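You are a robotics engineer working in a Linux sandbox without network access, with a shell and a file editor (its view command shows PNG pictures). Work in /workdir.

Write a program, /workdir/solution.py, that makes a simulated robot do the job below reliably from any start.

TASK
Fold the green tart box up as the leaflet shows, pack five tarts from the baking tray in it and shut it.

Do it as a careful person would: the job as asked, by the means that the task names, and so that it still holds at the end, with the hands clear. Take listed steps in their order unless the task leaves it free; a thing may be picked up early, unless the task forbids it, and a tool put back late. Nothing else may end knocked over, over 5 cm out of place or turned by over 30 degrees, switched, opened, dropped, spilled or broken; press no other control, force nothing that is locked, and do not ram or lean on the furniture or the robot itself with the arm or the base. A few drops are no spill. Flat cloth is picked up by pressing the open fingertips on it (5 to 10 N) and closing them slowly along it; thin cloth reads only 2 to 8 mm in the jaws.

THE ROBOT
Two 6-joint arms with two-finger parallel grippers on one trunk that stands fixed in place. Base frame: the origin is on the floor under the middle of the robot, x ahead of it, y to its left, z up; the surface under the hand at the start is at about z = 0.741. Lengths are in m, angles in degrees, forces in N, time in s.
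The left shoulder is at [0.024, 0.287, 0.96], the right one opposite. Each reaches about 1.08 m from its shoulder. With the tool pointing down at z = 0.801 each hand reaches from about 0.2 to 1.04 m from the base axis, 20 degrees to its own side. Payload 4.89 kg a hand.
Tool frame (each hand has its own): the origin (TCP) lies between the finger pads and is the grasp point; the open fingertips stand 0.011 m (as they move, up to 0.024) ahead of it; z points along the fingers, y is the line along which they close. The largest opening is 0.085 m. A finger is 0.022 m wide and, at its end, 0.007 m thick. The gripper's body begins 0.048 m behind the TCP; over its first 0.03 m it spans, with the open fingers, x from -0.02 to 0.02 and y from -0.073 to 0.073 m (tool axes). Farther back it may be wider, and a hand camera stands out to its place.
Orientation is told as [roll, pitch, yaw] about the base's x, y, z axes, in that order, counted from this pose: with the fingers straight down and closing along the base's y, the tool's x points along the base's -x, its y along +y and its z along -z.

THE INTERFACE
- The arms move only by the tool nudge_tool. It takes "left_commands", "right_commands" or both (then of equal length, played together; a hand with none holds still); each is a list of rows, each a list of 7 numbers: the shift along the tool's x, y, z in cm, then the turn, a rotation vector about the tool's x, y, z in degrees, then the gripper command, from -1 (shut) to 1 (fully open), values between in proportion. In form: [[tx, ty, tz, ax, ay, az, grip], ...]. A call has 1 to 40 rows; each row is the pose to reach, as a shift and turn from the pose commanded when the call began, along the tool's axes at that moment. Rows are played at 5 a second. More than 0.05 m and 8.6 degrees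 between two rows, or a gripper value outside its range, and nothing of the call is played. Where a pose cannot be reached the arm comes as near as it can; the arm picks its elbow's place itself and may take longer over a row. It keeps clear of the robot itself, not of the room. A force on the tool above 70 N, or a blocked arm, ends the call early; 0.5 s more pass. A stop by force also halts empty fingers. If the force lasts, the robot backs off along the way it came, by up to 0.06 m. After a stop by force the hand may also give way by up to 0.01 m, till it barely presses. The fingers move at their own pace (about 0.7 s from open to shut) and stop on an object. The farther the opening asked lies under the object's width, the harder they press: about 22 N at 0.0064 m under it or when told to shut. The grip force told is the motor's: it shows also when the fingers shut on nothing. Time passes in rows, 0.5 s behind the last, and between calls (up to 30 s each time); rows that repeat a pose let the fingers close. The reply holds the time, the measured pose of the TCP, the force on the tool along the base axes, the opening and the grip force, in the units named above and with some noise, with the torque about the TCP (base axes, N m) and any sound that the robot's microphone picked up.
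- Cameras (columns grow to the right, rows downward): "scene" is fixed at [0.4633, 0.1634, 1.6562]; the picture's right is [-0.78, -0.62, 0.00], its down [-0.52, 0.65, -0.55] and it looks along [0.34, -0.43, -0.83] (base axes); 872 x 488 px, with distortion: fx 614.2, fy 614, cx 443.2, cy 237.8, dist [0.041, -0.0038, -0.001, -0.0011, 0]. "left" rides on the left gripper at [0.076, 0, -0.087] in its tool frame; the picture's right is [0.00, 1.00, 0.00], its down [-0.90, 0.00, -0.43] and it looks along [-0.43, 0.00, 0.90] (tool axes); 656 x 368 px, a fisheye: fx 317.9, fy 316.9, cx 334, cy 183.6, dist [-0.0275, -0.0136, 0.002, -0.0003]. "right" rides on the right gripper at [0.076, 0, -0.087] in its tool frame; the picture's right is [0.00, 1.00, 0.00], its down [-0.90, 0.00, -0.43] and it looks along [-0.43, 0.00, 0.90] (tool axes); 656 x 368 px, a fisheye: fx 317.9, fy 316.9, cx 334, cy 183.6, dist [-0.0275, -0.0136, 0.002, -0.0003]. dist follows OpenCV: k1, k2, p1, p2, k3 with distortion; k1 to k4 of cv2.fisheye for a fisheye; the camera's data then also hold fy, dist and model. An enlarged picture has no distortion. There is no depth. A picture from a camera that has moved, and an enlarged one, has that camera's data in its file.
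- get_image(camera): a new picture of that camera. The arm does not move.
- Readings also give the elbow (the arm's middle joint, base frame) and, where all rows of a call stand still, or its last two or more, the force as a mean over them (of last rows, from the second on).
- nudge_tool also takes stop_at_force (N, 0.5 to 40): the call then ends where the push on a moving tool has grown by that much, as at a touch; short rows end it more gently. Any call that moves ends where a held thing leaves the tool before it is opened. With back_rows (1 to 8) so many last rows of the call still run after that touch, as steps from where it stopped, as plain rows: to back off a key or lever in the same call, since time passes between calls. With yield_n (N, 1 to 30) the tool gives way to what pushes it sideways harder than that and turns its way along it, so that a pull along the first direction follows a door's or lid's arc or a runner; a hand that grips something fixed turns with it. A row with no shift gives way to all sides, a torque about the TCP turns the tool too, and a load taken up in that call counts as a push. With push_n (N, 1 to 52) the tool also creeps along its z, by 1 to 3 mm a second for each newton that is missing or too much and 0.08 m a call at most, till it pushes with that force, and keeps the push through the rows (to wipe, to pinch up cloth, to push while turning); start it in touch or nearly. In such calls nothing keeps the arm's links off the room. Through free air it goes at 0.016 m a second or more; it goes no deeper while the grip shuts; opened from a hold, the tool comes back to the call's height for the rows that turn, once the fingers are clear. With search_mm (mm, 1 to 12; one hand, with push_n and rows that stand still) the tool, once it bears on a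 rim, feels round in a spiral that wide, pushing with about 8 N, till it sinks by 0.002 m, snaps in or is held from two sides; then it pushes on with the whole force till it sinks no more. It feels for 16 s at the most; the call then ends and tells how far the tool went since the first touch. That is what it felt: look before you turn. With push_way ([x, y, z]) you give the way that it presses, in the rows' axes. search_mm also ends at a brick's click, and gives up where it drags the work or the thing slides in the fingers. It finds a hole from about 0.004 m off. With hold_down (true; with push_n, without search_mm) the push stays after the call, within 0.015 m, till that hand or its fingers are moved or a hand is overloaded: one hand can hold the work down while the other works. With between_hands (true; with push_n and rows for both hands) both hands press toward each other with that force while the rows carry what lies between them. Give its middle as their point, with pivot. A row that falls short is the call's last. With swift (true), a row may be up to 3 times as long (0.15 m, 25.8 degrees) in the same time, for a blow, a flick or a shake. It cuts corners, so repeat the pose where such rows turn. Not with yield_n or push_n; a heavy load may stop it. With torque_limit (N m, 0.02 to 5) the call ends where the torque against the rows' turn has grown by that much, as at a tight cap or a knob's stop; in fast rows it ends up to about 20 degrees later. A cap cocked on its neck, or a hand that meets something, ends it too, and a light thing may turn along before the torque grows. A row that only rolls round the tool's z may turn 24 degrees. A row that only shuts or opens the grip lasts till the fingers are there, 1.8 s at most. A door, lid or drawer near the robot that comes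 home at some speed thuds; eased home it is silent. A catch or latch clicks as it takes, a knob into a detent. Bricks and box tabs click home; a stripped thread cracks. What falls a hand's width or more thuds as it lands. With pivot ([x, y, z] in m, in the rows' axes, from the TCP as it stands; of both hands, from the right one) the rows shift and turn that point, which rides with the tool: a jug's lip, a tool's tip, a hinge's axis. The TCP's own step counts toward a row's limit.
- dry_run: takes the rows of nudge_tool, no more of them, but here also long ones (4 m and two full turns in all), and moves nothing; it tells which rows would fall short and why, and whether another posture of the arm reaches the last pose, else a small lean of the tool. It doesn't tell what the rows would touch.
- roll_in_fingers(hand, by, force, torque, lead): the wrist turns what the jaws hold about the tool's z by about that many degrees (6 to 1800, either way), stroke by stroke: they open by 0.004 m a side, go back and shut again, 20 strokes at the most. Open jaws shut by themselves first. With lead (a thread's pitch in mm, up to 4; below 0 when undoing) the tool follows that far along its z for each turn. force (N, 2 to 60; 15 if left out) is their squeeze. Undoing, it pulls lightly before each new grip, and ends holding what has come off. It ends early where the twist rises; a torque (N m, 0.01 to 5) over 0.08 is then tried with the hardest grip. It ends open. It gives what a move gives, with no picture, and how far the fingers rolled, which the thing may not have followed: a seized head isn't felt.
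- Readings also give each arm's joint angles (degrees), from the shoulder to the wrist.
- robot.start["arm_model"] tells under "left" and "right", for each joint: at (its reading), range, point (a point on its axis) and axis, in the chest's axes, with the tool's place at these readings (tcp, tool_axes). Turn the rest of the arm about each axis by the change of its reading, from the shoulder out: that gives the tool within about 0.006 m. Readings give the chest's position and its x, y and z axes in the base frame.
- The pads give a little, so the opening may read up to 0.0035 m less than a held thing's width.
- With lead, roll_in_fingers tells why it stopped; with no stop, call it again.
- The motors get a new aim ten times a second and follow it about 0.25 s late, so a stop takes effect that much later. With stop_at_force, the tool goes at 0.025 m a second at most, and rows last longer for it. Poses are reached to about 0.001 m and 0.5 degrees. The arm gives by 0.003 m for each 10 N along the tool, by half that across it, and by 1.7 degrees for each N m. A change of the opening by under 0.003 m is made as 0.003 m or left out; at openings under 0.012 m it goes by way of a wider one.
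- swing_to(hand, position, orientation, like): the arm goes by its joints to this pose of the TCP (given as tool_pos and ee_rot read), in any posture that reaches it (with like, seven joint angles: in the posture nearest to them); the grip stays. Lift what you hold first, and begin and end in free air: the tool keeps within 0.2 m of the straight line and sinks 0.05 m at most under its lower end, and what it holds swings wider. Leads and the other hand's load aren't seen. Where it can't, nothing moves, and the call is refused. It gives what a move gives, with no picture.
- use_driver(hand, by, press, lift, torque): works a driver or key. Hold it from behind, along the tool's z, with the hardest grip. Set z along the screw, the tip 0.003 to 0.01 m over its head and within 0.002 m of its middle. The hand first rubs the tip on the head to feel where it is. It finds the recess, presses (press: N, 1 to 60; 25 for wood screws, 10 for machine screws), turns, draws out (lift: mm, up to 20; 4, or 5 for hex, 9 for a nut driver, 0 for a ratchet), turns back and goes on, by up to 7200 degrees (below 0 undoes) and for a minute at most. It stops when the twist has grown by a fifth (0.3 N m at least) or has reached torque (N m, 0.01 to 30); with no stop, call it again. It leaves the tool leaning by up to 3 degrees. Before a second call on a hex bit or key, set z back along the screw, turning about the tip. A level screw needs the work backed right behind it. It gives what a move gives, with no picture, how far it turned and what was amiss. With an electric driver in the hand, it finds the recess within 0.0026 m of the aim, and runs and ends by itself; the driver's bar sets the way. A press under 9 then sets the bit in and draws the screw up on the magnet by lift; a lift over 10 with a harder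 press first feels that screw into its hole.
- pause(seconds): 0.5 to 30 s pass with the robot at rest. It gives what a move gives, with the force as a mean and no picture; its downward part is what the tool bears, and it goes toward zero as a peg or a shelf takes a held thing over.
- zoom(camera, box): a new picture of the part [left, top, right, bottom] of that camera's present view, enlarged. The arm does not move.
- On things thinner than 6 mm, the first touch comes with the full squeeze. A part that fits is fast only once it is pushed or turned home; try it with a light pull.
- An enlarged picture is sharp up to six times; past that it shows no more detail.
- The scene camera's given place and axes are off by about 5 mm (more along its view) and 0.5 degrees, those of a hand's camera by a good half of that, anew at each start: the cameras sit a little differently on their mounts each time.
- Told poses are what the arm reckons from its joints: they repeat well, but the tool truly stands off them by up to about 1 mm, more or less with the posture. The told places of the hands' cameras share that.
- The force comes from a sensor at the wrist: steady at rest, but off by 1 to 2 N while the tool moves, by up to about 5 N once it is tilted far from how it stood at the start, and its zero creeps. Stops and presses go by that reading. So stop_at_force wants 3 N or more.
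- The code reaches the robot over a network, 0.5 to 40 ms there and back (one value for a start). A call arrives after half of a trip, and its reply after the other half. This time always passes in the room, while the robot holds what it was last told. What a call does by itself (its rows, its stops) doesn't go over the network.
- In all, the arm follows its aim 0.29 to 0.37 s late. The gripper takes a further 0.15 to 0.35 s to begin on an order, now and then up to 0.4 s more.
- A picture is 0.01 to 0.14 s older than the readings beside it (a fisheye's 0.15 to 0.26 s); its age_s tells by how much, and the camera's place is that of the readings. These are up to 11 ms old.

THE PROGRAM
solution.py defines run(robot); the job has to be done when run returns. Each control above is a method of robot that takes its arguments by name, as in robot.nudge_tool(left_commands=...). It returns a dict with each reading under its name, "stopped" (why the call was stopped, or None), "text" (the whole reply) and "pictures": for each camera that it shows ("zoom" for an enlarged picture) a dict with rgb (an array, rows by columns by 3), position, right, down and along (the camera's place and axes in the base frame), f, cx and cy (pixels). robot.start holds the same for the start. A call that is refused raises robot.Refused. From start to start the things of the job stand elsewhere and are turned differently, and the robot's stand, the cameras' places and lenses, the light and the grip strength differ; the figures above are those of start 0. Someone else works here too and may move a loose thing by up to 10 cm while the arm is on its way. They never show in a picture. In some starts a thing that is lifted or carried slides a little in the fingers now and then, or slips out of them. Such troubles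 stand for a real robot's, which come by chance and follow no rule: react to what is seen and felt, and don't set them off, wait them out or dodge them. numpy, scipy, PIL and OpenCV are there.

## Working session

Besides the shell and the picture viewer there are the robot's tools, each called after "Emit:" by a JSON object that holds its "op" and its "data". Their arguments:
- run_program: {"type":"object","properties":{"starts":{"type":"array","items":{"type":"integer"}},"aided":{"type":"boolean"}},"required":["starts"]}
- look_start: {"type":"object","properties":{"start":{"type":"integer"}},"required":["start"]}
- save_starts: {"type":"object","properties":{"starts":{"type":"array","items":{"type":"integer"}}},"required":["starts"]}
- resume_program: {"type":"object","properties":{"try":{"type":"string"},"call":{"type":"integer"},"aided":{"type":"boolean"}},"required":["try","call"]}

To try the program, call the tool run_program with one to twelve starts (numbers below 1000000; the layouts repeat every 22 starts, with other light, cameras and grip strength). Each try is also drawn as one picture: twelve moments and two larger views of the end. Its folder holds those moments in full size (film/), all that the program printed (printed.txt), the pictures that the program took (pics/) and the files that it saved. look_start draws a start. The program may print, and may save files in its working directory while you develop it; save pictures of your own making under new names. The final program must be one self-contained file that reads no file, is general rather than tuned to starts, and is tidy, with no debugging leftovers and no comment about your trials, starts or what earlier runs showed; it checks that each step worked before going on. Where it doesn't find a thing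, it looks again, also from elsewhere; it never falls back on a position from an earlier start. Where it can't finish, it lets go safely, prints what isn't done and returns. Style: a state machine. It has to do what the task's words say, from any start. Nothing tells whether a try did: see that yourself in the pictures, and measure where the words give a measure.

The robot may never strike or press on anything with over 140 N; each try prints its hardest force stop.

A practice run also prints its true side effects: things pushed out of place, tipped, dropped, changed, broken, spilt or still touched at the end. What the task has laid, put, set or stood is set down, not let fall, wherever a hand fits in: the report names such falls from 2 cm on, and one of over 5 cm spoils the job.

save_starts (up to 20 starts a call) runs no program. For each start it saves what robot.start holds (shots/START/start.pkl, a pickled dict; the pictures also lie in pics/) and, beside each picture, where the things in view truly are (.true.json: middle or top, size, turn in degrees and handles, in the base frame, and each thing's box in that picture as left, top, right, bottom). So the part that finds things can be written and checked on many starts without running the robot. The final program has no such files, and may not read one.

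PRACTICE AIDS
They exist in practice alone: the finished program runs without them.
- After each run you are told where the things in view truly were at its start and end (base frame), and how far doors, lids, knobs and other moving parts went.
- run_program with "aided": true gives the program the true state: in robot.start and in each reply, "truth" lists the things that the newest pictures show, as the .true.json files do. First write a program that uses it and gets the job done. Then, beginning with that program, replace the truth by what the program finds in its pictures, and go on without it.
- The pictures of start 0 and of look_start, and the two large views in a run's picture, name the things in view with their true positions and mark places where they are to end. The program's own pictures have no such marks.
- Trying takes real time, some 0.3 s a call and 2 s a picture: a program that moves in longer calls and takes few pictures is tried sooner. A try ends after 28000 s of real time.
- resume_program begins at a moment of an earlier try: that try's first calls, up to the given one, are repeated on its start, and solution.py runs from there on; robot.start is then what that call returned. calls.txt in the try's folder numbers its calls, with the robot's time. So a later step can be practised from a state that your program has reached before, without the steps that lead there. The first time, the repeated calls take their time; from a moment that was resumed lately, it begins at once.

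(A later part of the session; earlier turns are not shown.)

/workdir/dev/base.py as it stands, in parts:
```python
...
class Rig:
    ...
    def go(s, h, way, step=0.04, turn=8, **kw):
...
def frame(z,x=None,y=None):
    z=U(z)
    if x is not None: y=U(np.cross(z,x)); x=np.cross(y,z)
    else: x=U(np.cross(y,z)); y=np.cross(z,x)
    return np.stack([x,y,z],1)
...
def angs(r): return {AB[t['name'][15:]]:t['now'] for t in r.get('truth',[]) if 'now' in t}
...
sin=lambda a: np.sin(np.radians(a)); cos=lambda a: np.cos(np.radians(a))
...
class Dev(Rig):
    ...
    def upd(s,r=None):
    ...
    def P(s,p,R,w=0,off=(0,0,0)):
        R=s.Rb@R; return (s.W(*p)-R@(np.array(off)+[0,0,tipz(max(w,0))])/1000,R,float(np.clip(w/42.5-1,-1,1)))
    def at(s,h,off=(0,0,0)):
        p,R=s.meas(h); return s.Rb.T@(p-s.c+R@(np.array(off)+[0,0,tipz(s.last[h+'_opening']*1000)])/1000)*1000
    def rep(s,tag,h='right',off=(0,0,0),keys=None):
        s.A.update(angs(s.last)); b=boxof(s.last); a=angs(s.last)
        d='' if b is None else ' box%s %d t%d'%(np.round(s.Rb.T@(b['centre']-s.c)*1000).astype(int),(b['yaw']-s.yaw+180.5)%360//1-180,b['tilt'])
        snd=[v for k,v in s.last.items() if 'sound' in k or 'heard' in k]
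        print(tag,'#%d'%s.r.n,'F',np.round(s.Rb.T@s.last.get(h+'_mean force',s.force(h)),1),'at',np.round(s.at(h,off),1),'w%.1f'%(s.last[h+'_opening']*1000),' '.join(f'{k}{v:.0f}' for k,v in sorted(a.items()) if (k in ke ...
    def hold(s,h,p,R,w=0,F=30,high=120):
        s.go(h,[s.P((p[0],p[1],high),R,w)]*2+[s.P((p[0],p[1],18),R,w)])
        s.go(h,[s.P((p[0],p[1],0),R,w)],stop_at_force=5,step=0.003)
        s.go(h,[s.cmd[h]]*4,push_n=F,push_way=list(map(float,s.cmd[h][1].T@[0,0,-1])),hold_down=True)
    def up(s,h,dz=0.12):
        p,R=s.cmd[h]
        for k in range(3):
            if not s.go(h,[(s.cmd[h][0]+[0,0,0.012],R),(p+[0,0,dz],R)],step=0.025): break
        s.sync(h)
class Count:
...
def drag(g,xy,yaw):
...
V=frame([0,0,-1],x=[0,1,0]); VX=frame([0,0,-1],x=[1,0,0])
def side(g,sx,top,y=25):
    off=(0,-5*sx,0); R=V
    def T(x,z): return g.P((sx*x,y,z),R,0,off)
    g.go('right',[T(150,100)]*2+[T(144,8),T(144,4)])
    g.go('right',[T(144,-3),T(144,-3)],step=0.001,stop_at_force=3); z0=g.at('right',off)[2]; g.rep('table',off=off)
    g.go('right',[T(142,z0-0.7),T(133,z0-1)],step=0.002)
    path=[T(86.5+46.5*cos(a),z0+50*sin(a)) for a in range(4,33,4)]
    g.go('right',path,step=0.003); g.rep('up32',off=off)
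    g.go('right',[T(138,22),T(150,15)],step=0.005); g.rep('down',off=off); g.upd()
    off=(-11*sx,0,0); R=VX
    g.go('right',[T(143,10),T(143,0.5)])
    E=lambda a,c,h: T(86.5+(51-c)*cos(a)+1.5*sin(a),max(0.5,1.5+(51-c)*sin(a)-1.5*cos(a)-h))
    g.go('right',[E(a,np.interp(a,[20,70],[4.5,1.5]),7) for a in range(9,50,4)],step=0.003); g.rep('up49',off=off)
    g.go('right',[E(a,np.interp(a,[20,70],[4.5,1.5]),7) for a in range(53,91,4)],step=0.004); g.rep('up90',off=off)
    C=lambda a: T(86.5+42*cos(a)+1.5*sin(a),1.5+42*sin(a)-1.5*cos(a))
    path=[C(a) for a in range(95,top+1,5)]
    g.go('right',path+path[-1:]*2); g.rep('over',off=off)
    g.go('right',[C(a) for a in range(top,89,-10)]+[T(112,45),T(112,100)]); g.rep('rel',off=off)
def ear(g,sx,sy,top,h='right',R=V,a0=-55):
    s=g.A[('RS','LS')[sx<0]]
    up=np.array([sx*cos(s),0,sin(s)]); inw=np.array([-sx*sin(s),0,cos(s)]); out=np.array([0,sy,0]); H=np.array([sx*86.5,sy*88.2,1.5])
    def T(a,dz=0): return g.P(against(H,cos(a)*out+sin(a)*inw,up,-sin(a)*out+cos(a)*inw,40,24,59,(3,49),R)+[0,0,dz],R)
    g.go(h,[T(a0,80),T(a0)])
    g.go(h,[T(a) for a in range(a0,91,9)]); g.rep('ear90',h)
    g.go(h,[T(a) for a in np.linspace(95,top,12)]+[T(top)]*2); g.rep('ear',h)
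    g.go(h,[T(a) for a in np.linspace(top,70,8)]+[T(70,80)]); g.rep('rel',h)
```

Emit:
{"op": "resume_program", "data": {"try": "021_start8", "call": 13, "aided": true}}

```text
start 8: the program ran to its end; ended at 206 s after 111 calls; force stops 0; side effects: tart box is still touched; picture: runs/022_start8/film.png
truly, at the start (base frame, m): green tart box middle [0.799, -0.149, 0.742], turned 170.0 degrees; tart middle [0.803, 0.127, 0.756], turned 40.0 degrees; green tart box inside top [0.799, -0.151, 0.744], turned 170.0 degrees; tart middle [0.811, 0.23, 0.756], turned -170.0 degrees; tart middle [0.755, 0.184, 0.756], turned 140.0 degrees; tart middle [0.859, 0.173, 0.756], turned 90.0 degrees; tart middle [0.707, 0.242, 0.756], turned -120.0 degrees; green tart box right back ear middle [0.669, -0.246, 0.742], turned to 0.0 degrees (shut 90.0, open 0.0); green tart box right side middle [0.688, -0.131, 0.742], turned to 0.0 degrees (shut 90.0, open 0.0); green tart box right lid wing middle [0.66, -0.362, 0.742], turned to 0.0 degrees (shut 90.0, open 0.0); green tart box right front ear middle [0.708, -0.015, 0.742], turned to -0.0 degrees (shut 90.0, open 0.0); baking tray middle [0.783, 0.207, 0.746], turned 40.0 degrees; green tart box back wall middle [0.78, -0.265, 0.742], turned to -0.0 degrees (shut 90.0, open 0.0); green tart box lid middle [0.761, -0.375, 0.742], turned to 0.0 degrees (shut 90.0, open 0.0); green tart box front wall middle [0.819, -0.034, 0.742], turned to -0.0 degrees (shut 90.0, open 0.0)
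truly, at the end (base frame, m): green tart box middle [0.722, -0.195, 0.742], turned 179.0 degrees; tart middle [0.803, 0.127, 0.756], turned 40.0 degrees; green tart box inside top [0.722, -0.197, 0.744], turned 179.0 degrees; tart middle [0.811, 0.23, 0.756], turned -170.0 degrees; tart middle [0.755, 0.184, 0.756], turned 140.0 degrees; tart middle [0.859, 0.173, 0.756], turned 90.0 degrees; green tart box left side middle [0.834, -0.198, 0.742], turned to -0.0 degrees (shut 90.0, open 0.0); green tart box right side middle [0.61, -0.193, 0.743], turned to 0.0 degrees (shut 90.0, open 0.0); green tart box front wall middle [0.725, -0.078, 0.743], turned to 0.0 degrees (shut 90.0, open 0.0); green tart box left back ear middle [0.831, -0.314, 0.743], turned to 0.0 degrees (shut 90.0, open 0.0); green tart box right front ear middle [0.613, -0.075, 0.743], turned to -0.0 degrees (shut 90.0, open 0.0); green tart box left front ear middle [0.837, -0.08, 0.743], turned to 0.0 degrees (shut 90.0, open 0.0); green tart box wall top middle [0.725, -0.049, 0.743], turned to -0.0 degrees (shut 90.0, open 0.0); green tart box back wall middle [0.719, -0.312, 0.743], turned to 0.0 degrees (shut 90.0, open 0.0); green tart box inner wall middle [0.726, -0.021, 0.743], turned to -0.0 degrees (shut 90.0, open 0.0); green tart box right back ear middle [0.607, -0.309, 0.743], turned to 0.0 degrees (shut 90.0, open 0.0)
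truly, parts that move: green tart box right back ear turns from 90 (shut) to 0 (open) degrees: 0 at the start, 0 to 0 on the way, 0 at the end; green tart box right side turns from 90 (shut) to 0 (open) degrees: 0 at the start, 0 to 0 on the way, 0 at the end; green tart box right lid wing turns from 90 (shut) to 0 (open) degrees: 0 at the start, 0 to 0 on the way, 0 at the end; green tart box right front ear turns from 90 (shut) to 0 (open) degrees: -0 at the start, -0 to -0 on the way, -0 at the end; green tart box back wall turns from 90 (shut) to 0 (open) degrees: -0 at the start, -0 to 0.1 on the way, 0 at the end; green tart box lid turns from 90 (shut) to 0 (open) degrees: 0 at the start, -0.1 to 0 on the way, -0 at the end; green tart box front wall turns from 90 (shut) to 0 (open) degrees: -0 at the start, -0 to -0 on the way, 0 at the end; green tart box left side turns from 90 (shut) to 0 (open) degrees: 0 at the start, 0 to 11.6 on the way, -0 at the end
side 2 z0 0.2 x0 138.2 p [-138.1    0.2] F [-5.4  0.6] 1.2/1.1[-6.3 -0.6] 2.2/1.9[-5.1 -1.1] 5.7/4.9[-8.2 -2. ] 0.1/9.0[-1.6 -0.6]
side 3.2 z0 0.2 x0 137.9 p [-137.9    0.4] F [-10.8   0.1] 1.8/1.2[-9.6 -0.3] 3.4/2.6[-9.1 -1.1] 6.7/5.2[-9.8 -1.7] 11.2/9.4[-9.9 -2.6]
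side 4.5 z0 0.2 x0 137.8 p [-137.7    1.4] F [-13.1   0. ] 3.0/1.5[-13.5  -0.4] 4.7/3.2[-13.4  -0.7] 7.2/5.5[-13.   -1.1] 11.3/8.9[-12.5  -2. ]
side 3.2 z0 0.2 x0 138.0 p [-137.9    1.4] F [-8.2 -0.2] 2.9/1.7[-8.6 -1. ] 4.5/3.1[-8.4 -1.6] 7.8/6.0[-8.1 -2.1] -0.0/9.9[-1.7 -0.4]
back 2 z0 0.2 x0 137.6 p [-136.8    0.1] F [-7.1  1. ] 0.2/0.1[-6.5 -0.1] 2.1/1.8[-6.1 -0.7] 4.8/4.3[-6.9 -1.3] 9.1/7.7[-8. -2.]
back 3.2 z0 0.2 x0 137.5 p [-136.5    0. ] F [-8.3  0.9] 0.5/0.3[-9.5 -0.2] 1.8/1.8[-9.  -0.6] 4.9/4.5[-9.6 -1.1] 8.8/7.6[-9.  -1.7]
back 4.5 z0 0.2 x0 137.5 p [-136.5    0.2] F [-11.    1.2] 0.6/0.5[-11.   -0.3] 2.1/1.6[-10.9  -0.7] 5.2/4.7[-10.9  -1.1] 10.2/8.9[-11.5  -0.9]
back 3.2 z0 0.2 x0 137.6 p [-136.7    0.7] F [-8.5 -0.4] 1.8/1.0[-9.6 -0.7] 4.0/3.0[-10.1  -0.8] 6.8/5.3[-9.7 -1.4] 10.3/8.5[-9.3 -2.1]
inner 2 z0 1.2 x0 137.7 p [-136.7    1.3] F [-6.4  0.6] 1.0/1.1[-6.6 -0.6] 2.3/1.8[-6.4 -0.8] 5.2/4.3[-5.9 -1.5] 9.6/8.2[-7.2 -2.2]
inner 3.2 z0 1.2 x0 137.5 p [-136.7    1.6] F [-8.9  0.4] 1.6/1.2[-8.7 -0.5] 2.8/2.1[-8.8 -0.8] 5.9/5.1[-9.  -1.3] 10.3/8.9[-8.6 -2.1]
inner 4.5 z0 1.2 x0 137.5 p [-136.4    1.9] F [-10.2  -0.1] 1.9/1.3[-11.3  -0.3] 3.7/3.0[-11.4  -0.6] 6.3/5.1[-11.3  -1. ] 10.6/9.0[-10.7  -1.7]
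inner 3.2 z0 1.2 x0 137.4 p [-136.4    2.8] F [-8.7 -0.7] 2.8/1.1[-9.4 -0.6] 4.0/2.5[-9.5 -0.8] 7.0/5.1[-9.3 -1.4] 11.6/9.1[-8.4 -2.2]
```

```bash
cd /workdir
cat > dev/e.py <<'EOF'
def run(robot):
    g=Dev(Count(robot,13),0.7418); sx=-1; y=10
    off=(0,-6.5*sx,0); R=V; K=('LS','LF','LB')
    def T(x,z): return g.P((sx*x,y,z),R,0,off)
    g.go('right',[T(146,60)]*2+[T(146,8)]); z0=0.2
    g.go('right',[T(142,z0+0.3)]*2)
    g.go('right',[T(128,z0)],step=0.001,stop_at_force=4); g.rep('edge',off=off); x0=sx*g.at('right',off)[0]
    C=lambda a,r: T(x0-51+r*cos(a)+1.5*sin(a),z0+1+r*sin(a)-1.5*cos(a))
    g.go('right',[C(0,47.5)]*2+[C(a,47.5) for a in range(0,46,5)]); g.rep('45',off=off)
    g.go('right',[C(a,47.5) for a in range(50,91,5)]); g.rep('90',off=off)
    for top in (150,165,175,185,195):
        path=[C(a,np.interp(a,[90,110],[47.5,44])) for a in range(90,top+1,5)]
        g.go('right',path+path[-1:]*2); g.rep('over%d'%top,off=off,keys=K)
        g.go('right',[C(a,np.interp(a,[90,110],[47.5,44])) for a in range(top,64,-10)]); g.rep('rel',off=off,keys=K)
EOF
cat dev/base.py dev/e.py > solution.py
```

```text
(no output)
```

Emit:
{"op": "resume_program", "data": {"try": "021_start8", "call": 13, "aided": true}}

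```text
start 8: the program ran to its end; ended at 86 s after 15 calls; force stops 0; side effects: tart box is still touched; picture: runs/023_start8/film.png
truly, at the start (base frame, m): green tart box middle [0.799, -0.149, 0.742], turned 170.0 degrees; tart middle [0.803, 0.127, 0.756], turned 40.0 degrees; green tart box inside top [0.799, -0.151, 0.744], turned 170.0 degrees; tart middle [0.811, 0.23, 0.756], turned -170.0 degrees; tart middle [0.755, 0.184, 0.756], turned 140.0 degrees; tart middle [0.859, 0.173, 0.756], turned 90.0 degrees; tart middle [0.707, 0.242, 0.756], turned -120.0 degrees; green tart box right back ear middle [0.669, -0.246, 0.742], turned to 0.0 degrees (shut 90.0, open 0.0); green tart box right side middle [0.688, -0.131, 0.742], turned to 0.0 degrees (shut 90.0, open 0.0); green tart box right lid wing middle [0.66, -0.362, 0.742], turned to 0.0 degrees (shut 90.0, open 0.0); green tart box right front ear middle [0.708, -0.015, 0.742], turned to -0.0 degrees (shut 90.0, open 0.0); baking tray middle [0.783, 0.207, 0.746], turned 40.0 degrees; green tart box back wall middle [0.78, -0.265, 0.742], turned to -0.0 degrees (shut 90.0, open 0.0); green tart box lid middle [0.761, -0.375, 0.742], turned to 0.0 degrees (shut 90.0, open 0.0); green tart box front wall middle [0.819, -0.034, 0.742], turned to -0.0 degrees (shut 90.0, open 0.0)
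truly, at the end (base frame, m): green tart box middle [0.723, -0.195, 0.742], turned 179.0 degrees; tart middle [0.803, 0.127, 0.756], turned 40.0 degrees; green tart box inside top [0.723, -0.196, 0.744], turned 179.0 degrees; tart middle [0.811, 0.23, 0.756], turned -170.0 degrees; tart middle [0.755, 0.184, 0.756], turned 140.0 degrees; tart middle [0.859, 0.173, 0.756], turned 90.0 degrees; green tart box left side middle [0.835, -0.196, 0.744], turned to 2.6 degrees (shut 90.0, open 0.0); green tart box right side middle [0.611, -0.193, 0.743], turned to 0.0 degrees (shut 90.0, open 0.0); green tart box front wall middle [0.725, -0.077, 0.743], turned to 0.0 degrees (shut 90.0, open 0.0); green tart box left back ear middle [0.833, -0.313, 0.744], turned to 0.0 degrees (shut 90.0, open 0.0); green tart box right front ear middle [0.613, -0.076, 0.743], turned to 0.0 degrees (shut 90.0, open 0.0); green tart box left front ear middle [0.837, -0.079, 0.744], turned to 0.0 degrees (shut 90.0, open 0.0); green tart box back wall middle [0.721, -0.312, 0.743], turned to 0.0 degrees (shut 90.0, open 0.0); green tart box inner wall middle [0.725, -0.02, 0.743], turned to -0.0 degrees (shut 90.0, open 0.0); green tart box right back ear middle [0.609, -0.31, 0.743], turned to 0.0 degrees (shut 90.0, open 0.0); green tart box left lid wing middle [0.822, -0.429, 0.743], turned to 0.0 degrees (shut 90.0, open 0.0)
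truly, parts that move: green tart box right back ear turns from 90 (shut) to 0 (open) degrees: 0 at the start, 0 to 0 on the way, 0 at the end; green tart box right side turns from 90 (shut) to 0 (open) degrees: 0 at the start, 0 to 0 on the way, 0 at the end; green tart box right lid wing turns from 90 (shut) to 0 (open) degrees: 0 at the start, 0 to 0 on the way, 0 at the end; green tart box right front ear turns from 90 (shut) to 0 (open) degrees: -0 at the start, -0 to -0 on the way, 0 at the end; green tart box back wall turns from 90 (shut) to 0 (open) degrees: -0 at the start, -0 to 0.1 on the way, 0 at the end; green tart box lid turns from 90 (shut) to 0 (open) degrees: 0 at the start, 0 to 0 on the way, 0 at the end; green tart box front wall turns from 90 (shut) to 0 (open) degrees: -0 at the start, -0 to -0 on the way, 0 at the end; green tart box wall top turns from 90 (shut) to 0 (open) degrees: -0 at the start, -0 to -0 on the way, -0 at the end
edge #16 F [-1.4 -0.2  0.6] at [-137.7   10.1    0.4] w0.0  box[0 0 0] 0 t0
45 #17 F [-0.   0.3 -0.5] at [-120.7   10.2   33.9] w0.0 LS3 box[0 0 0] 0 t0
90 #18 F [-0.5 -0.  -0.1] at [-88.    9.8  49.1] w0.0 LS3 box[0 0 0] 0 t0
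over150 #19 F [-0.3 -0.1 -0. ] at [-48.7  10.   24.6] w0.0 LB0 LF0 LS3 box[0 0 0] 0 t0
rel #20 F [ 0.2 -0.1  0. ] at [-103.7   10.    45.1] w0.0 LB0 LF0 LS3 box[0 0 0] 0 t0
over165 #21 F [-0.2 -0.   0.3] at [-44.4  10.3  14. ] w0.0 LB0 LF0 LS3 box[0 0 0] 0 t0
rel #22 F [0.2 0.2 0.1] at [-107.5    9.6   43.9] w0.0 LB0 LF0 LS3 box[-1  0  0] 0 t0
over175 #23 F [ 0.  -0.1  0.1] at [-42.5  10.1   7. ] w0.0 LB0 LF0 LS3 box[-1  0  0] 0 t0
rel #24 F [ 0.   0.  -0.2] at [-107.4    9.6   43.9] w0.0 LB0 LF0 LS3 box[-1  0  0] 0 t0
over185 #25 F [1.1 0.6 7.8] at [-42.2   9.6   3. ] w0.0 LB0 LF0 LS3 box[-1  0  0] 0 t0
rel #26 F [ 0.1 -0.1  0.3] at [-107.4   10.1   43.4] w0.0 LB0 LF0 LS3 box[-1  0  0] 0 t0
over195 #27 F [10.3  0.8 24.5] at [-42.2  10.    2.5] w0.0 LB0 LF0 LS3 box[-1  0  0] 0 t0
rel #28 F [ 0.5 -0.2  0. ] at [-107.8    9.9   44. ] w0.0 LB0 LF0 LS3 box[-1  0  0] 0 t0
```

```bash
cd /workdir
python3 - <<'EOF'
s=open('/workdir/dev/e.py').read()
s=s.replace("[C(0,47.5)]*2+[C(a,47.5) for a in range(0,46,5)]","[C(-1,47.5),C(-1,46)]+[C(a,44.5) for a in range(3,46,5)]").replace("[C(a,47.5) for a in range(50,91,5)]","[C(a,np.interp(a,[45,75],[44.5,47.5])) for a in range(50,91,5)]")
open('/workdir/dev/e.py','w').write(s)
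EOF
cat dev/base.py dev/e.py > solution.py
```

```text
(no output)
```

Emit:
{"op": "resume_program", "data": {"try": "021_start8", "call": 13, "aided": true}}

```text
start 8: the program ran to its end; ended at 86 s after 15 calls; force stops 0; side effects: tart box is still touched; picture: runs/024_start8/film.png
truly, at the start (base frame, m): green tart box middle [0.799, -0.149, 0.742], turned 170.0 degrees; tart middle [0.803, 0.127, 0.756], turned 40.0 degrees; green tart box inside top [0.799, -0.151, 0.744], turned 170.0 degrees; tart middle [0.811, 0.23, 0.756], turned -170.0 degrees; tart middle [0.755, 0.184, 0.756], turned 140.0 degrees; tart middle [0.859, 0.173, 0.756], turned 90.0 degrees; tart middle [0.707, 0.242, 0.756], turned -120.0 degrees; green tart box right back ear middle [0.669, -0.246, 0.742], turned to 0.0 degrees (shut 90.0, open 0.0); green tart box right side middle [0.688, -0.131, 0.742], turned to 0.0 degrees (shut 90.0, open 0.0); green tart box right lid wing middle [0.66, -0.362, 0.742], turned to 0.0 degrees (shut 90.0, open 0.0); green tart box right front ear middle [0.708, -0.015, 0.742], turned to -0.0 degrees (shut 90.0, open 0.0); baking tray middle [0.783, 0.207, 0.746], turned 40.0 degrees; green tart box back wall middle [0.78, -0.265, 0.742], turned to -0.0 degrees (shut 90.0, open 0.0); green tart box lid middle [0.761, -0.375, 0.742], turned to 0.0 degrees (shut 90.0, open 0.0); green tart box front wall middle [0.819, -0.034, 0.742], turned to -0.0 degrees (shut 90.0, open 0.0)
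truly, at the end (base frame, m): green tart box middle [0.723, -0.195, 0.742], turned 179.0 degrees; tart middle [0.803, 0.127, 0.756], turned 40.0 degrees; green tart box inside top [0.723, -0.196, 0.744], turned 179.0 degrees; tart middle [0.811, 0.23, 0.756], turned -170.0 degrees; tart middle [0.755, 0.184, 0.756], turned 140.0 degrees; tart middle [0.859, 0.173, 0.756], turned 90.0 degrees; green tart box left side middle [0.833, -0.196, 0.753], turned to 25.2 degrees (shut 90.0, open 0.0); green tart box right side middle [0.611, -0.193, 0.743], turned to 0.0 degrees (shut 90.0, open 0.0); green tart box front wall middle [0.725, -0.077, 0.743], turned to 0.0 degrees (shut 90.0, open 0.0); green tart box left back ear middle [0.831, -0.313, 0.753], turned to 0.0 degrees (shut 90.0, open 0.0); green tart box right front ear middle [0.613, -0.076, 0.743], turned to 0.0 degrees (shut 90.0, open 0.0); green tart box left front ear middle [0.834, -0.079, 0.753], turned to 0.0 degrees (shut 90.0, open 0.0); green tart box back wall middle [0.721, -0.312, 0.743], turned to 0.0 degrees (shut 90.0, open 0.0); green tart box inner wall middle [0.725, -0.02, 0.743], turned to -0.0 degrees (shut 90.0, open 0.0); green tart box right back ear middle [0.609, -0.31, 0.743], turned to 0.0 degrees (shut 90.0, open 0.0); green tart box left lid wing middle [0.822, -0.429, 0.743], turned to 0.0 degrees (shut 90.0, open 0.0)
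truly, parts that move: green tart box right back ear turns from 90 (shut) to 0 (open) degrees: 0 at the start, 0 to 0 on the way, 0 at the end; green tart box right side turns from 90 (shut) to 0 (open) degrees: 0 at the start, 0 to 0 on the way, 0 at the end; green tart box right lid wing turns from 90 (shut) to 0 (open) degrees: 0 at the start, 0 to 0 on the way, 0 at the end; green tart box right front ear turns from 90 (shut) to 0 (open) degrees: -0 at the start, -0 to -0 on the way, 0 at the end; green tart box back wall turns from 90 (shut) to 0 (open) degrees: -0 at the start, -0 to 0.1 on the way, 0 at the end; green tart box lid turns from 90 (shut) to 0 (open) degrees: 0 at the start, 0 to 0 on the way, 0 at the end; green tart box front wall turns from 90 (shut) to 0 (open) degrees: -0 at the start, -0 to -0 on the way, 0 at the end; green tart box wall top turns from 90 (shut) to 0 (open) degrees: -0 at the start, -0 to -0 on the way, -0 at the end
edge #16 F [-1.4 -0.2  0.6] at [-137.7   10.1    0.4] w0.0  box[0 0 0] 0 t0
45 #17 F [-11.9   0.7   3.3] at [-123.9   10.3   32.8] w0.0 LS40 box[0 0 0] 0 t0
90 #18 F [-0.5 -0.   0.2] at [-88.1   9.9  48.3] w0.0 LS25 box[0 0 0] 0 t0
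over150 #19 F [-0.2 -0.   0.1] at [-48.7  10.   24.7] w0.0 LB0 LF0 LS25 box[0 0 0] 0 t0
rel #20 F [ 0.4 -0.2 -0.3] at [-104.    10.    45.4] w0.0 LB0 LF0 LS25 box[0 0 0] 0 t0
over165 #21 F [-0.2 -0.1  0.3] at [-44.2  10.2  14.4] w0.0 LB0 LF0 LS25 box[0 0 0] 0 t0
rel #22 F [0.6 0.1 0.2] at [-107.3    9.8   43.2] w0.0 LB0 LF0 LS25 box[0 0 0] 0 t0
over175 #23 F [ 0.  -0.1  0.3] at [-42.3  10.4   6.4] w0.0 LB0 LF0 LS25 box[0 0 0] 0 t0
rel #24 F [ 0.3 -0.2 -0.1] at [-108.2    9.6   43.7] w0.0 LB0 LF0 LS25 box[-1  0  0] 0 t0
over185 #25 F [0.4 0.4 7.8] at [-42.3  10.1   2.9] w0.0 LB0 LF0 LS25 box[-1  0  0] 0 t0
rel #26 F [ 0.2 -0.1  0.1] at [-107.8    9.9   43.4] w0.0 LB0 LF0 LS25 box[-1  0  0] 0 t0
over195 #27 F [11.8  3.2 24.6] at [-42.1  10.    2.6] w0.0 LB0 LF0 LS25 box[-1  0  0] 0 t0
rel #28 F [ 0.1 -0.1  0.1] at [-107.6    9.9   44. ] w0.0 LB0 LF0 LS25 box[-1  0  0] 0 t0
```

```bash
cd /workdir
cat > dev/e.py <<'EOF'
def run(robot):
    g=Dev(Count(robot,13),0.7418); sx=-1; y=20
    off=(-11*sx,0,0); R=VX; K=('LS','LF','LB')
    def T(x,z): return g.P((sx*x,y,z),R,0,off)
    g.go('right',[T(146,60)]*2+[T(146,8)]); z0=0.2
    g.go('right',[T(142,z0+0.3)]*2)
    g.go('right',[T(128,z0)],step=0.001,stop_at_force=4); g.rep('edge',off=off); x0=sx*g.at('right',off)[0]
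    C=lambda a,r,h=0: T(x0-51+r*cos(a)+1.5*sin(a),max(z0+1+r*sin(a)-1.5*cos(a)-h,z0+0.7 if h else -9))
    g.go('right',[C(-1,47.5),C(-1,46)]+[C(a,44.5) for a in range(3,46,5)]); g.rep('45',off=off)
    g.go('right',[C(30,46),C(22,50),C(18,56),C(2,58)],step=0.008); g.rep('down',off=off)
    g.go('right',[C(a,np.interp(a,[15,60],[47,50]),8) for a in range(10,91,5)]); g.rep('90',off=off)
    for top in (150,165,175,185,195):
        path=[C(a,43) for a in range(90,top+1,5)]
        g.go('right',path+path[-1:]*2); g.rep('over%d'%top,off=off,keys=K)
        g.go('right',[C(a,43) for a in range(top,64,-10)]); g.rep('rel',off=off,keys=K)
EOF
cat dev/base.py dev/e.py > solution.py
```

```text
(no output)
```

Emit:
{"op": "resume_program", "data": {"try": "021_start8", "call": 13, "aided": true}}

```text
start 8: the program ran to its end; ended at 87 s after 16 calls; force stops 0; side effects: tart box is still touched; picture: runs/025_start8/film.png
truly, at the start (base frame, m): green tart box middle [0.799, -0.149, 0.742], turned 170.0 degrees; tart middle [0.803, 0.127, 0.756], turned 40.0 degrees; green tart box inside top [0.799, -0.151, 0.744], turned 170.0 degrees; tart middle [0.811, 0.23, 0.756], turned -170.0 degrees; tart middle [0.755, 0.184, 0.756], turned 140.0 degrees; tart middle [0.859, 0.173, 0.756], turned 90.0 degrees; tart middle [0.707, 0.242, 0.756], turned -120.0 degrees; green tart box right back ear middle [0.669, -0.246, 0.742], turned to 0.0 degrees (shut 90.0, open 0.0); green tart box right side middle [0.688, -0.131, 0.742], turned to 0.0 degrees (shut 90.0, open 0.0); green tart box right lid wing middle [0.66, -0.362, 0.742], turned to 0.0 degrees (shut 90.0, open 0.0); green tart box right front ear middle [0.708, -0.015, 0.742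], turned to -0.0 degrees (shut 90.0, open 0.0); baking tray middle [0.783, 0.207, 0.746], turned 40.0 degrees; green tart box back wall middle [0.78, -0.265, 0.742], turned to -0.0 degrees (shut 90.0, open 0.0); green tart box lid middle [0.761, -0.375, 0.742], turned to 0.0 degrees (shut 90.0, open 0.0); green tart box front wall middle [0.819, -0.034, 0.742], turned to -0.0 degrees (shut 90.0, open 0.0)
truly, at the end (base frame, m): green tart box middle [0.722, -0.195, 0.742], turned 179.0 degrees; tart middle [0.803, 0.127, 0.756], turned 40.0 degrees; green tart box inside top [0.722, -0.196, 0.744], turned 179.0 degrees; tart middle [0.811, 0.23, 0.756], turned -170.0 degrees; tart middle [0.755, 0.184, 0.756], turned 140.0 degrees; tart middle [0.859, 0.173, 0.756], turned 90.0 degrees; green tart box left side middle [0.806, -0.196, 0.768], turned to 95.6 degrees (shut 90.0, open 0.0); green tart box right side middle [0.61, -0.193, 0.743], turned to 0.0 degrees (shut 90.0, open 0.0); green tart box left back ear middle [0.824, -0.306, 0.77], turned to -43.7 degrees (shut 90.0, open 0.0); green tart box front wall middle [0.724, -0.077, 0.743], turned to 0.0 degrees (shut 90.0, open 0.0); green tart box right front ear middle [0.612, -0.075, 0.743], turned to 0.0 degrees (shut 90.0, open 0.0); green tart box wall top middle [0.725, -0.049, 0.743], turned to -0.0 degrees (shut 90.0, open 0.0); green tart box left front ear middle [0.828, -0.087, 0.77], turned to -43.7 degrees (shut 90.0, open 0.0); green tart box back wall middle [0.72, -0.312, 0.743], turned to 0.0 degrees (shut 90.0, open 0.0); green tart box inner wall middle [0.726, -0.02, 0.743], turned to -0.0 degrees (shut 90.0, open 0.0); green tart box right back ear middle [0.608, -0.309, 0.743], turned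 to 0.0 degrees (shut 90.0, open 0.0)
truly, parts that move: green tart box right back ear turns from 90 (shut) to 0 (open) degrees: 0 at the start, 0 to 0 on the way, 0 at the end; green tart box right side turns from 90 (shut) to 0 (open) degrees: 0 at the start, 0 to 0 on the way, 0 at the end; green tart box right lid wing turns from 90 (shut) to 0 (open) degrees: 0 at the start, 0 to 0 on the way, 0 at the end; green tart box right front ear turns from 90 (shut) to 0 (open) degrees: -0 at the start, -0 to -0 on the way, 0 at the end; green tart box back wall turns from 90 (shut) to 0 (open) degrees: -0 at the start, -0 to 0.1 on the way, 0 at the end; green tart box lid turns from 90 (shut) to 0 (open) degrees: 0 at the start, 0 to 0 on the way, 0 at the end; green tart box front wall turns from 90 (shut) to 0 (open) degrees: -0 at the start, -0 to -0 on the way, 0 at the end; green tart box wall top turns from 90 (shut) to 0 (open) degrees: -0 at the start, -0 to -0 on the way, -0 at the end
edge #16 F [-0.3 -0.4  0.2] at [-138.4   20.     0.4] w0.0  box[0 0 0] 0 t0
45 #17 F [-13.6   1.2   4.7] at [-125.7   20.7   33.8] w0.0 LS41 box[1 0 0] 0 t0
down #18 F [0.  0.  0.1] at [-144.5   20.2    1.5] w0.0 LS17 box[1 0 0] 0 t0
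90 #19 F [-3.6  0.9 -1.1] at [-89.5  20.2  43.4] w0.0 LS88 box[0 0 0] 0 t0
over150 #20 F [-9.   0.5  7.7] at [-53.6  19.7  28.6] w0.0 LB-16 LF-16 LS142 box[0 0 0] 0 t0
rel #21 F [-0.   0.1 -0.2] at [-102.5   20.5   40.9] w0.0 LB-3 LF-3 LS74 box[0 0 0] 0 t0
over165 #22 F [-8.9  0.6 18.2] at [-49.6  19.8  22.5] w0.0 LB-46 LF-46 LS152 box[0 0 0] 0 t0
rel #23 F [ 0.3 -0.2  0.1] at [-106.4   19.8   39.8] w0.0 LB-28 LF-28 LS83 box[0 0 0] 0 t0
over175 #24 F [-2.8  1.7 18.4] at [-46.9  19.8  16.4] w0.0 LB-77 LF-77 LS161 box[0 0 0] 0 t0
rel #25 F [0.  0.  0.2] at [-106.4   19.9   39.4] w0.0 LB-38 LF-38 LS90 box[0 0 0] 0 t0
over185 #26 F [ 0.1  1.5 32.4] at [-46.8  19.6  15.7] w0.0 LB-79 LF-79 LS162 box[0 0 0] 0 t0
rel #27 F [ 0.2 -0.2  0.1] at [-106.2   20.    40. ] w0.0 LB-42 LF-42 LS94 box[0 0 0] 0 t0
over195 #28 F [ 5.8  3.8 47.6] at [-46.8  19.4  15.2] w0.0 LB-79 LF-79 LS162 box[0 0 0] 0 t0
rel #29 F [-0.1 -0.4  0.2] at [-106.6   20.3   40. ] w0.0 LB-44 LF-44 LS96 box[0 0 0] 0 t0
```

```bash
cd /workdir
cat > dev/e.py <<'EOF'
def run(robot):
    g=Dev(Count(robot,19),0.7418); sx=-1; y=20
    off=(-11*sx,0,0); R=VX; K=('LS','LF','LB')
    def T(x,z): return g.P((sx*x,y,z),R,0,off)
    z0=0.2; x0=138.2
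    C=lambda a,r,h=0: T(x0-51+r*cos(a)+1.5*sin(a),max(z0+1+r*sin(a)-1.5*cos(a)-h,z0+0.7 if h else -9))
    def go(a0,a1,n=3): 
        g.go('right',[C(a,43) for a in np.linspace(a0,a1,7)]+[C(a1,43)]*n); return '%.1f(%.1f)'%(angs(g.last)['LS'],np.linalg.norm(g.last['right_mean force']))
    for k in range(3): print(go(90,136),go(136,60))
    print('long hold',go(60,136,32),go(136,136,32),go(136,136,32),go(136,60))
    for k in range(3): print('small',go(110,136),go(136,110))
    print(go(110,60))
    for k in range(10): print(go(60,136),go(136,60))
    for a in (85,90,95,100,110,120,136,120,110,100,95,90,85,80): print(a,go(a,a),end=' ')
EOF
cat dev/base.py dev/e.py > solution.py
```

```text
(no output)
```

Emit:
{"op": "resume_program", "data": {"try": "025_start8", "call": 19, "aided": true}}

```text
start 8: the program ran to its end; ended at 203 s after 51 calls; force stops 0; side effects: tart box is still touched; tart box left side is still touched; picture: runs/026_start8/film.png
truly, at the start (base frame, m): green tart box middle [0.799, -0.149, 0.742], turned 170.0 degrees; tart middle [0.803, 0.127, 0.756], turned 40.0 degrees; green tart box inside top [0.799, -0.151, 0.744], turned 170.0 degrees; tart middle [0.811, 0.23, 0.756], turned -170.0 degrees; tart middle [0.755, 0.184, 0.756], turned 140.0 degrees; tart middle [0.859, 0.173, 0.756], turned 90.0 degrees; tart middle [0.707, 0.242, 0.756], turned -120.0 degrees; green tart box right back ear middle [0.669, -0.246, 0.742], turned to 0.0 degrees (shut 90.0, open 0.0); green tart box right side middle [0.688, -0.131, 0.742], turned to 0.0 degrees (shut 90.0, open 0.0); green tart box right lid wing middle [0.66, -0.362, 0.742], turned to 0.0 degrees (shut 90.0, open 0.0); green tart box right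 front ear middle [0.708, -0.015, 0.742], turned to -0.0 degrees (shut 90.0, open 0.0); baking tray middle [0.783, 0.207, 0.746], turned 40.0 degrees; green tart box back wall middle [0.78, -0.265, 0.742], turned to -0.0 degrees (shut 90.0, open 0.0); green tart box lid middle [0.761, -0.375, 0.742], turned to 0.0 degrees (shut 90.0, open 0.0); green tart box front wall middle [0.819, -0.034, 0.742], turned to -0.0 degrees (shut 90.0, open 0.0)
truly, at the end (base frame, m): green tart box middle [0.723, -0.195, 0.742], turned 179.0 degrees; tart middle [0.803, 0.127, 0.756], turned 40.0 degrees; green tart box inside top [0.723, -0.196, 0.744], turned 179.0 degrees; tart middle [0.811, 0.23, 0.756], turned -170.0 degrees; tart middle [0.755, 0.184, 0.756], turned 140.0 degrees; tart middle [0.859, 0.173, 0.756], turned 90.0 degrees; green tart box left side middle [0.812, -0.196, 0.768], turned to 83.5 degrees (shut 90.0, open 0.0); green tart box right side middle [0.611, -0.193, 0.743], turned to 0.0 degrees (shut 90.0, open 0.0); green tart box front wall middle [0.725, -0.077, 0.743], turned to 0.0 degrees (shut 90.0, open 0.0); green tart box left back ear middle [0.811, -0.313, 0.768], turned to -1.3 degrees (shut 90.0, open 0.0); green tart box right front ear middle [0.613, -0.075, 0.743], turned to -0.0 degrees (shut 90.0, open 0.0); green tart box wall top middle [0.726, -0.049, 0.743], turned to -0.0 degrees (shut 90.0, open 0.0); green tart box left front ear middle [0.815, -0.079, 0.768], turned to -1.3 degrees (shut 90.0, open 0.0); green tart box back wall middle [0.721, -0.312, 0.742], turned to 0.0 degrees (shut 90.0, open 0.0); green tart box inner wall middle [0.726, -0.02, 0.743], turned to -0.0 degrees (shut 90.0, open 0.0); green tart box right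 back ear middle [0.609, -0.309, 0.743], turned to 0.0 degrees (shut 90.0, open 0.0)
truly, parts that move: green tart box right back ear turns from 90 (shut) to 0 (open) degrees: 0 at the start, 0 to 0 on the way, 0 at the end; green tart box right side turns from 90 (shut) to 0 (open) degrees: 0 at the start, 0 to 0 on the way, 0 at the end; green tart box right lid wing turns from 90 (shut) to 0 (open) degrees: 0 at the start, 0 to 0 on the way, 0 at the end; green tart box right front ear turns from 90 (shut) to 0 (open) degrees: -0 at the start, -0 to -0 on the way, -0 at the end; green tart box back wall turns from 90 (shut) to 0 (open) degrees: -0 at the start, -0 to 0.1 on the way, 0 at the end; green tart box lid turns from 90 (shut) to 0 (open) degrees: 0 at the start, 0 to 0 on the way, 0 at the end; green tart box front wall turns from 90 (shut) to 0 (open) degrees: -0 at the start, -0 to -0 on the way, 0 at the end; green tart box wall top turns from 90 (shut) to 0 (open) degrees: -0 at the start, -0 to -0 on the way, -0 at the end
134.3(4.8) 70.0(0.2)
134.2(3.7) 74.2(0.2)
134.4(4.0) 76.5(0.3)
long hold 134.8(4.5) 134.9(4.5) 134.9(4.4) 80.2(0.2)
small 134.8(3.7) 111.0(1.3)
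small 135.1(4.3) 111.2(1.4)
small 134.6(3.7) 111.5(1.1)
80.3(0.2)
135.0(3.9) 80.3(0.5)
135.2(4.7) 80.3(0.2)
134.9(4.3) 80.3(0.2)
135.0(3.7) 80.3(0.3)
135.1(4.4) 80.3(0.2)
135.2(4.4) 80.4(0.3)
135.2(4.3) 80.4(0.1)
135.0(3.9) 80.4(0.1)
134.9(4.0) 80.4(0.3)
135.2(4.4) 80.4(0.0)
85 88.1(0.6) 90 92.8(1.4) 95 97.2(1.7) 100 102.0(2.0) 110 112.5(2.4) 120 121.5(2.9) 136 135.3(4.7) 120 122.0(1.7) 110 112.4(1.5) 100 102.5(1.1) 95 97.6(0.6) 90 92.7(0.6) 85 87.6(0.5) 80 83.5(0.2)
```

```bash
cd /workdir
python3 - <<'EOF'
s=open('/workdir/dev/base.py').read()
i=s.index('def side('); j=s.index('def ear(')
s=s[:i]+'''def flapup(g,H,e,L,top,key,h='right',R=None,rest=0):
    """H hinge point (box mm), e outward unit dir, L length"""
    e=np.array([*e,0.]); H=np.array([*H,0.])
    if R is None: R=VX if abs(e[0])>0.5 else V
    off=R.T@(-11*e); off[2]=0; off=tuple(off/np.linalg.norm(off)*11); K=(key,)
    T=lambda x,z: g.P(H+x*e+[0,0,z],R,0,off)
    g.go(h,[T(L-12,70)]*2+[T(L-12,9)])
    g.go(h,[T(L-12,-2)]*2,step=0.001,stop_at_force=3); z0=g.at(h,off)[2]-3; g.rep('top',h,off,K)
    g.go(h,[T(L-12,z0+6),T(L+5,z0+6),T(L+5,z0+0.3),T(L+5,z0+0.3)])
    g.go(h,[T(L-9,z0+0.3)],step=0.001,stop_at_force=4); g.rep('edge',h,off,K); x0=(g.at(h,off)-H)@e
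    C=lambda a,r,d=0: T(x0-L+r*cos(a)+1.5*sin(a),max(z0+1+r*sin(a)-1.5*cos(a)-d,z0+0.7 if d else -9))
    g.go(h,[C(0,L-3.5),C(0,L-5)]+[C(a,L-6.5) for a in range(3,46,5)]); g.rep('45',h,off,K)
    g.go(h,[C(30,L-5),C(22,L-1),C(18,L+5),C(2,L+7)],step=0.008)
    g.go(h,[C(a,np.interp(a,[15,60],[L-4,L-1]),8) for a in range(10,91,5)]); g.rep('90',h,off,K)
    path=[C(a,L-8) for a in np.linspace(90,top,13)]
    g.go(h,path+path[-1:]*27); g.rep('over',h,off,K)
    g.go(h,[C(a,L-8) for a in np.linspace(top,65,9)]+[T(25,100)]); g.rep('rel',h,off,K)
'''+s[j:]
open('/workdir/dev/base.py','w').write(s)
EOF
cat > dev/e.py <<'EOF'
def run(robot):
    g=Dev(Count(robot),0.7418)
    drag(g,(0.735,-0.21),183)
    RL=frame([0,sin(40),-cos(40)],x=[0,-1,0])
    g.go('right',[g.P((100,120,150),VX)])
    g.hold('left',(-30,-10),RL,50,F=35); g.upd()
    flapup(g,(86.5,20),(1,0),51,162,'RS')
    g.go('right',[g.P((100,120,150),VX),g.P((-100,120,150),VX)]); g.up('left',0.04)
    g.hold('left',(30,-10),RL,50,F=35,high=40); g.upd()
    flapup(g,(-86.5,20),(-1,0),51,162,'LS')
    g.up('left',0.04); g.hold('left',(0,-60),RL,50,F=20,high=40); g.upd()
    ear(g,-1,1,155); ear(g,1,1,155)
    g.up('left'); 
    RE=frame([-0.3,0.3,-1],x=[1,-1,0]); g.go('left',[g.P((0,-170,150),RE)])
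    RH=frame([0,-sin(35),-cos(35)],x=[0,1,0])
    g.hold('right',(0,45),RH,0,F=20); g.upd()
    ear(g,-1,-1,155,'left',RE); ear(g,1,-1,155,'left',RE)
    RF=frame([0,sin(40),-cos(40)],x=[0,1,0])
    g.up('right',0.09)
    g.go('left',[g.P((45,-230,150),VX),g.P((45,-230,120),RF)]); g.rep('L','left')
    RG=frame([0,-sin(20),-cos(20)],x=[0,1,0])
    g.go('right',[g.P((88,20,90),RG,50),g.P((88,20,20),RG,50),g.P((86.5,20,20),RG,20),g.P((86.5,20,20),RG,0),g.P((86.5,20,20),RG,0)]); g.rep('grip')
    g.go('right',[g.P((86.5-4,20,60),RG,0)],step=0.01); g.rep('lift')
    g.go('left',[g.P((45,-230,2),RF,0,(-11,0,0)),g.P((45,-203,2),RF,0,(-11,0,0))]); g.rep('under','left',(11,0,0))
    g.go('right',[g.P((86.5,20,30),RG,0),g.P((90,20,30),RG,50),g.P((90,20,30),RG,50)],step=0.01); g.rep('down')
    g.up('right',0.06); g.upd()
    g.hold('right',(0,30),RH,40,F=25,high=90); g.rep('held'); g.upd()
    def C(a,r,R=RF): return g.P((45,-91.5-r*cos(a)-1.5*sin(a),1.5+r*sin(a)-1.5*cos(a)),R,0,(11,0,0))
    g.go('left',[C(a,r) for a,r in ((20,92),(35,80),(50,65),(70,44),(85,40),(90,40))],step=0.008); g.rep('fw','left',(11,0,0))
    g.go('left',[C(60,60),C(30,80),g.P((45,-220,60),RF),g.P((0,-220,80),VX)]); g.rep('rel','left')
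EOF
cat dev/base.py dev/e.py > solution.py
```

```text
(no output)
```

Emit:
{"op": "run_program", "data": {"starts": [8], "aided": true}}

```text
start 8: the program ran to its end; ended at 176 s after 70 calls; force stops 8, the hardest at 116 N; side effects: tart box is still touched; picture: runs/027_start8/film.png
truly, at the start (base frame, m): green tart box middle [0.799, -0.149, 0.742], turned 170.0 degrees; tart middle [0.803, 0.127, 0.756], turned 40.0 degrees; green tart box inside top [0.799, -0.151, 0.744], turned 170.0 degrees; tart middle [0.811, 0.23, 0.756], turned -170.0 degrees; tart middle [0.755, 0.184, 0.756], turned 140.0 degrees; tart middle [0.859, 0.173, 0.756], turned 90.0 degrees; tart middle [0.707, 0.242, 0.756], turned -120.0 degrees; green tart box right back ear middle [0.669, -0.246, 0.742], turned to 0.0 degrees (shut 90.0, open 0.0); green tart box right side middle [0.688, -0.131, 0.742], turned to 0.0 degrees (shut 90.0, open 0.0); green tart box right lid wing middle [0.66, -0.362, 0.742], turned to 0.0 degrees (shut 90.0, open 0.0); green tart box right front ear middle [0.708, -0.015, 0.742], turned to -0.0 degrees (shut 90.0, open 0.0); baking tray middle [0.783, 0.207, 0.746], turned 40.0 degrees; green tart box back wall middle [0.78, -0.265, 0.742], turned to -0.0 degrees (shut 90.0, open 0.0); green tart box lid middle [0.761, -0.375, 0.742], turned to 0.0 degrees (shut 90.0, open 0.0); green tart box front wall middle [0.819, -0.034, 0.742], turned to -0.0 degrees (shut 90.0, open 0.0)
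truly, at the end (base frame, m): green tart box middle [0.752, -0.199, 0.742], turned 178.0 degrees; tart middle [0.803, 0.127, 0.756], turned 40.0 degrees; green tart box inside top [0.752, -0.2, 0.744], turned 178.0 degrees; tart middle [0.811, 0.23, 0.756], turned -170.0 degrees; tart middle [0.755, 0.184, 0.756], turned 140.0 degrees; tart middle [0.859, 0.173, 0.756], turned 90.0 degrees; tart middle [0.707, 0.242, 0.756], turned -120.0 degrees; green tart box back wall middle [0.748, -0.316, 0.742], turned to 0.0 degrees (shut 90.0, open 0.0); green tart box inner wall middle [0.76, -0.024, 0.743], turned to -0.0 degrees (shut 90.0, open 0.0); green tart box left side middle [0.865, -0.203, 0.743], turned to 0.9 degrees (shut 90.0, open 0.0); green tart box right side middle [0.64, -0.194, 0.742], turned to 0.0 degrees (shut 90.0, open 0.0); green tart box wall top middle [0.758, -0.053, 0.743], turned to -0.0 degrees (shut 90.0, open 0.0); green tart box left back ear middle [0.86, -0.32, 0.744], turned to 1.3 degrees (shut 90.0, open 0.0); green tart box right back ear middle [0.636, -0.311, 0.743], turned to 1.3 degrees (shut 90.0, open 0.0); green tart box front wall middle [0.757, -0.082, 0.743], turned to 0.2 degrees (shut 90.0, open 0.0); green tart box left front ear middle [0.869, -0.086, 0.744], turned to 1.3 degrees (shut 90.0, open 0.0)
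truly, parts that move: green tart box right back ear turns from 90 (shut) to 0 (open) degrees: 0 at the start, 0 to 1.3 on the way, 1.3 at the end; green tart box right side turns from 90 (shut) to 0 (open) degrees: 0 at the start, 0 to 0.6 on the way, 0 at the end; green tart box right lid wing turns from 90 (shut) to 0 (open) degrees: 0 at the start, 0 to 0 on the way, 0 at the end; green tart box right front ear turns from 90 (shut) to 0 (open) degrees: -0 at the start, -0 to 1.2 on the way, 1.2 at the end; green tart box back wall turns from 90 (shut) to 0 (open) degrees: -0 at the start, -0 to 0.1 on the way, 0 at the end; green tart box lid turns from 90 (shut) to 0 (open) degrees: 0 at the start, 0 to 0 on the way, -0 at the end; green tart box front wall turns from 90 (shut) to 0 (open) degrees: -0 at the start, -0 to 0.2 on the way, 0.2 at the end; green tart box left side turns from 90 (shut) to 0 (open) degrees: 0 at the start, 0 to 1.3 on the way, 0.9 at the end
11.1  120.8  110.7] w0.0 LB1 box[-3  0  0] 0 t0
STOP right stopped in row 10 (right hand): the force on the tool passed its limit at 77 N (the readings are from after the stop); the commanded pose is now the measured one
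STOP right stopped in row 3 (right hand): the force on the tool passed its limit at 87 N (the readings are from after the stop); the commanded pose is now the measured one
ear90 #43 F [ 2.7 -0.4  5.5] at [108.9  73.1   2.7] w0.0 RB1 box[-4  0  1] 0 t0
ear #44 F [0.  0.  0.1] at [110.2  54.8  25.4] w0.0 RB1 box[-4  0  0] 0 t0
rel #45 F [-0.   0.1 -0.2] at [110.2 121.1 113.2] w0.0 RB1 box[-4  0  0] 0 t0
STOP left stopped in row 8 (left hand): the force on the tool passed its limit at 71 N (the readings are from after the stop); the commanded pose is now the measured one
STOP left stopped in row 3 (left hand): the force on the tool passed its limit at 86 N (the readings are from after the stop); the commanded pose is now the measured one
ear90 #52 F [ 2.4 -0.8  5.1] at [-112.8  -64.     5.9] w0.0 LB1 LF1 RB1 box[-3  1  0] 0 t0
ear #53 F [-0.4  0.4 -0.5] at [-109.2  -96.6   42.2] w0.0 LB1 LF1 RB1 box[-3  1  0] 0 t0
rel #54 F [-0.2  0.3 -0.7] at [-110.  -117.9  113.2] w0.0 LB1 LF1 RB1 box[-3  1  1] 0 t0
STOP left stopped in row 9 (left hand): the force on the tool passed its limit at 80 N (the readings are from after the stop); the commanded pose is now the measured one
STOP left stopped in row 3 (left hand): the force on the tool passed its limit at 116 N (the readings are from after the stop); the commanded pose is now the measured one
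ear90 #56 F [ 3.3 -1.8  7.6] at [106.1 -63.4   5.8] w0.0 LB1 RB1 RF1 box[-3  2  0] 0 t0
ear #57 F [-0.1  0.1 -0.2] at [109.7 -53.1  20. ] w0.0 LB1 RB1 RF1 box[-3  2  1] 0 t0
rel #58 F [ 0.3  0.3 -0.7] at [ 109.3 -117.5  111.2] w0.0 LB1 RB1 RF1 box[-3  2  1] 0 t0
L #60 F [ 0.4  0.8 -0.4] at [  44.3 -229.8  118.1] w0.0 LB1 RB1 RF1 box[-3  2  1] 0 t0
grip #61 F [ 0.5 -0.2  0.5] at [86.6 19.4 19.8] w0.0 RB1 RF1 box[-3  2  1] 0 t0
lift #62 F [0.7 0.  0.1] at [82.9 19.7 59.7] w0.0 RB1 RF1 box[-3  2  1] 0 t0
under #63 F [ 0.4  0.8 -0.5] at [  44.1 -185.5   14.3] w0.0 LF1 RB1 RF1 box[-3  2  1] 0 t0
down #64 F [0.5 0.1 0.3] at [89.9 19.6 29.9] w50.0 LF1 RB1 RF1 box[-3  2  1] 0 t0
held #68 F [ 5.  -0.2 18.1] at [-0.7 30.8  9.4] w41.2 LB1 RB1 RF1 box[0 0 0] 0 t0
fw #69 F [ 0.7  0.8 -0.7] at [ 44.1 -92.6  39.5] w0.0 LB1 RB1 RF1 box[0 0 0] 0 t0
rel #70 F [0. 0. 0.] at [  -1.  -219.    77.5] w0.0 LB1 LF1 RB1 box[0 0 0] 0 t0
```

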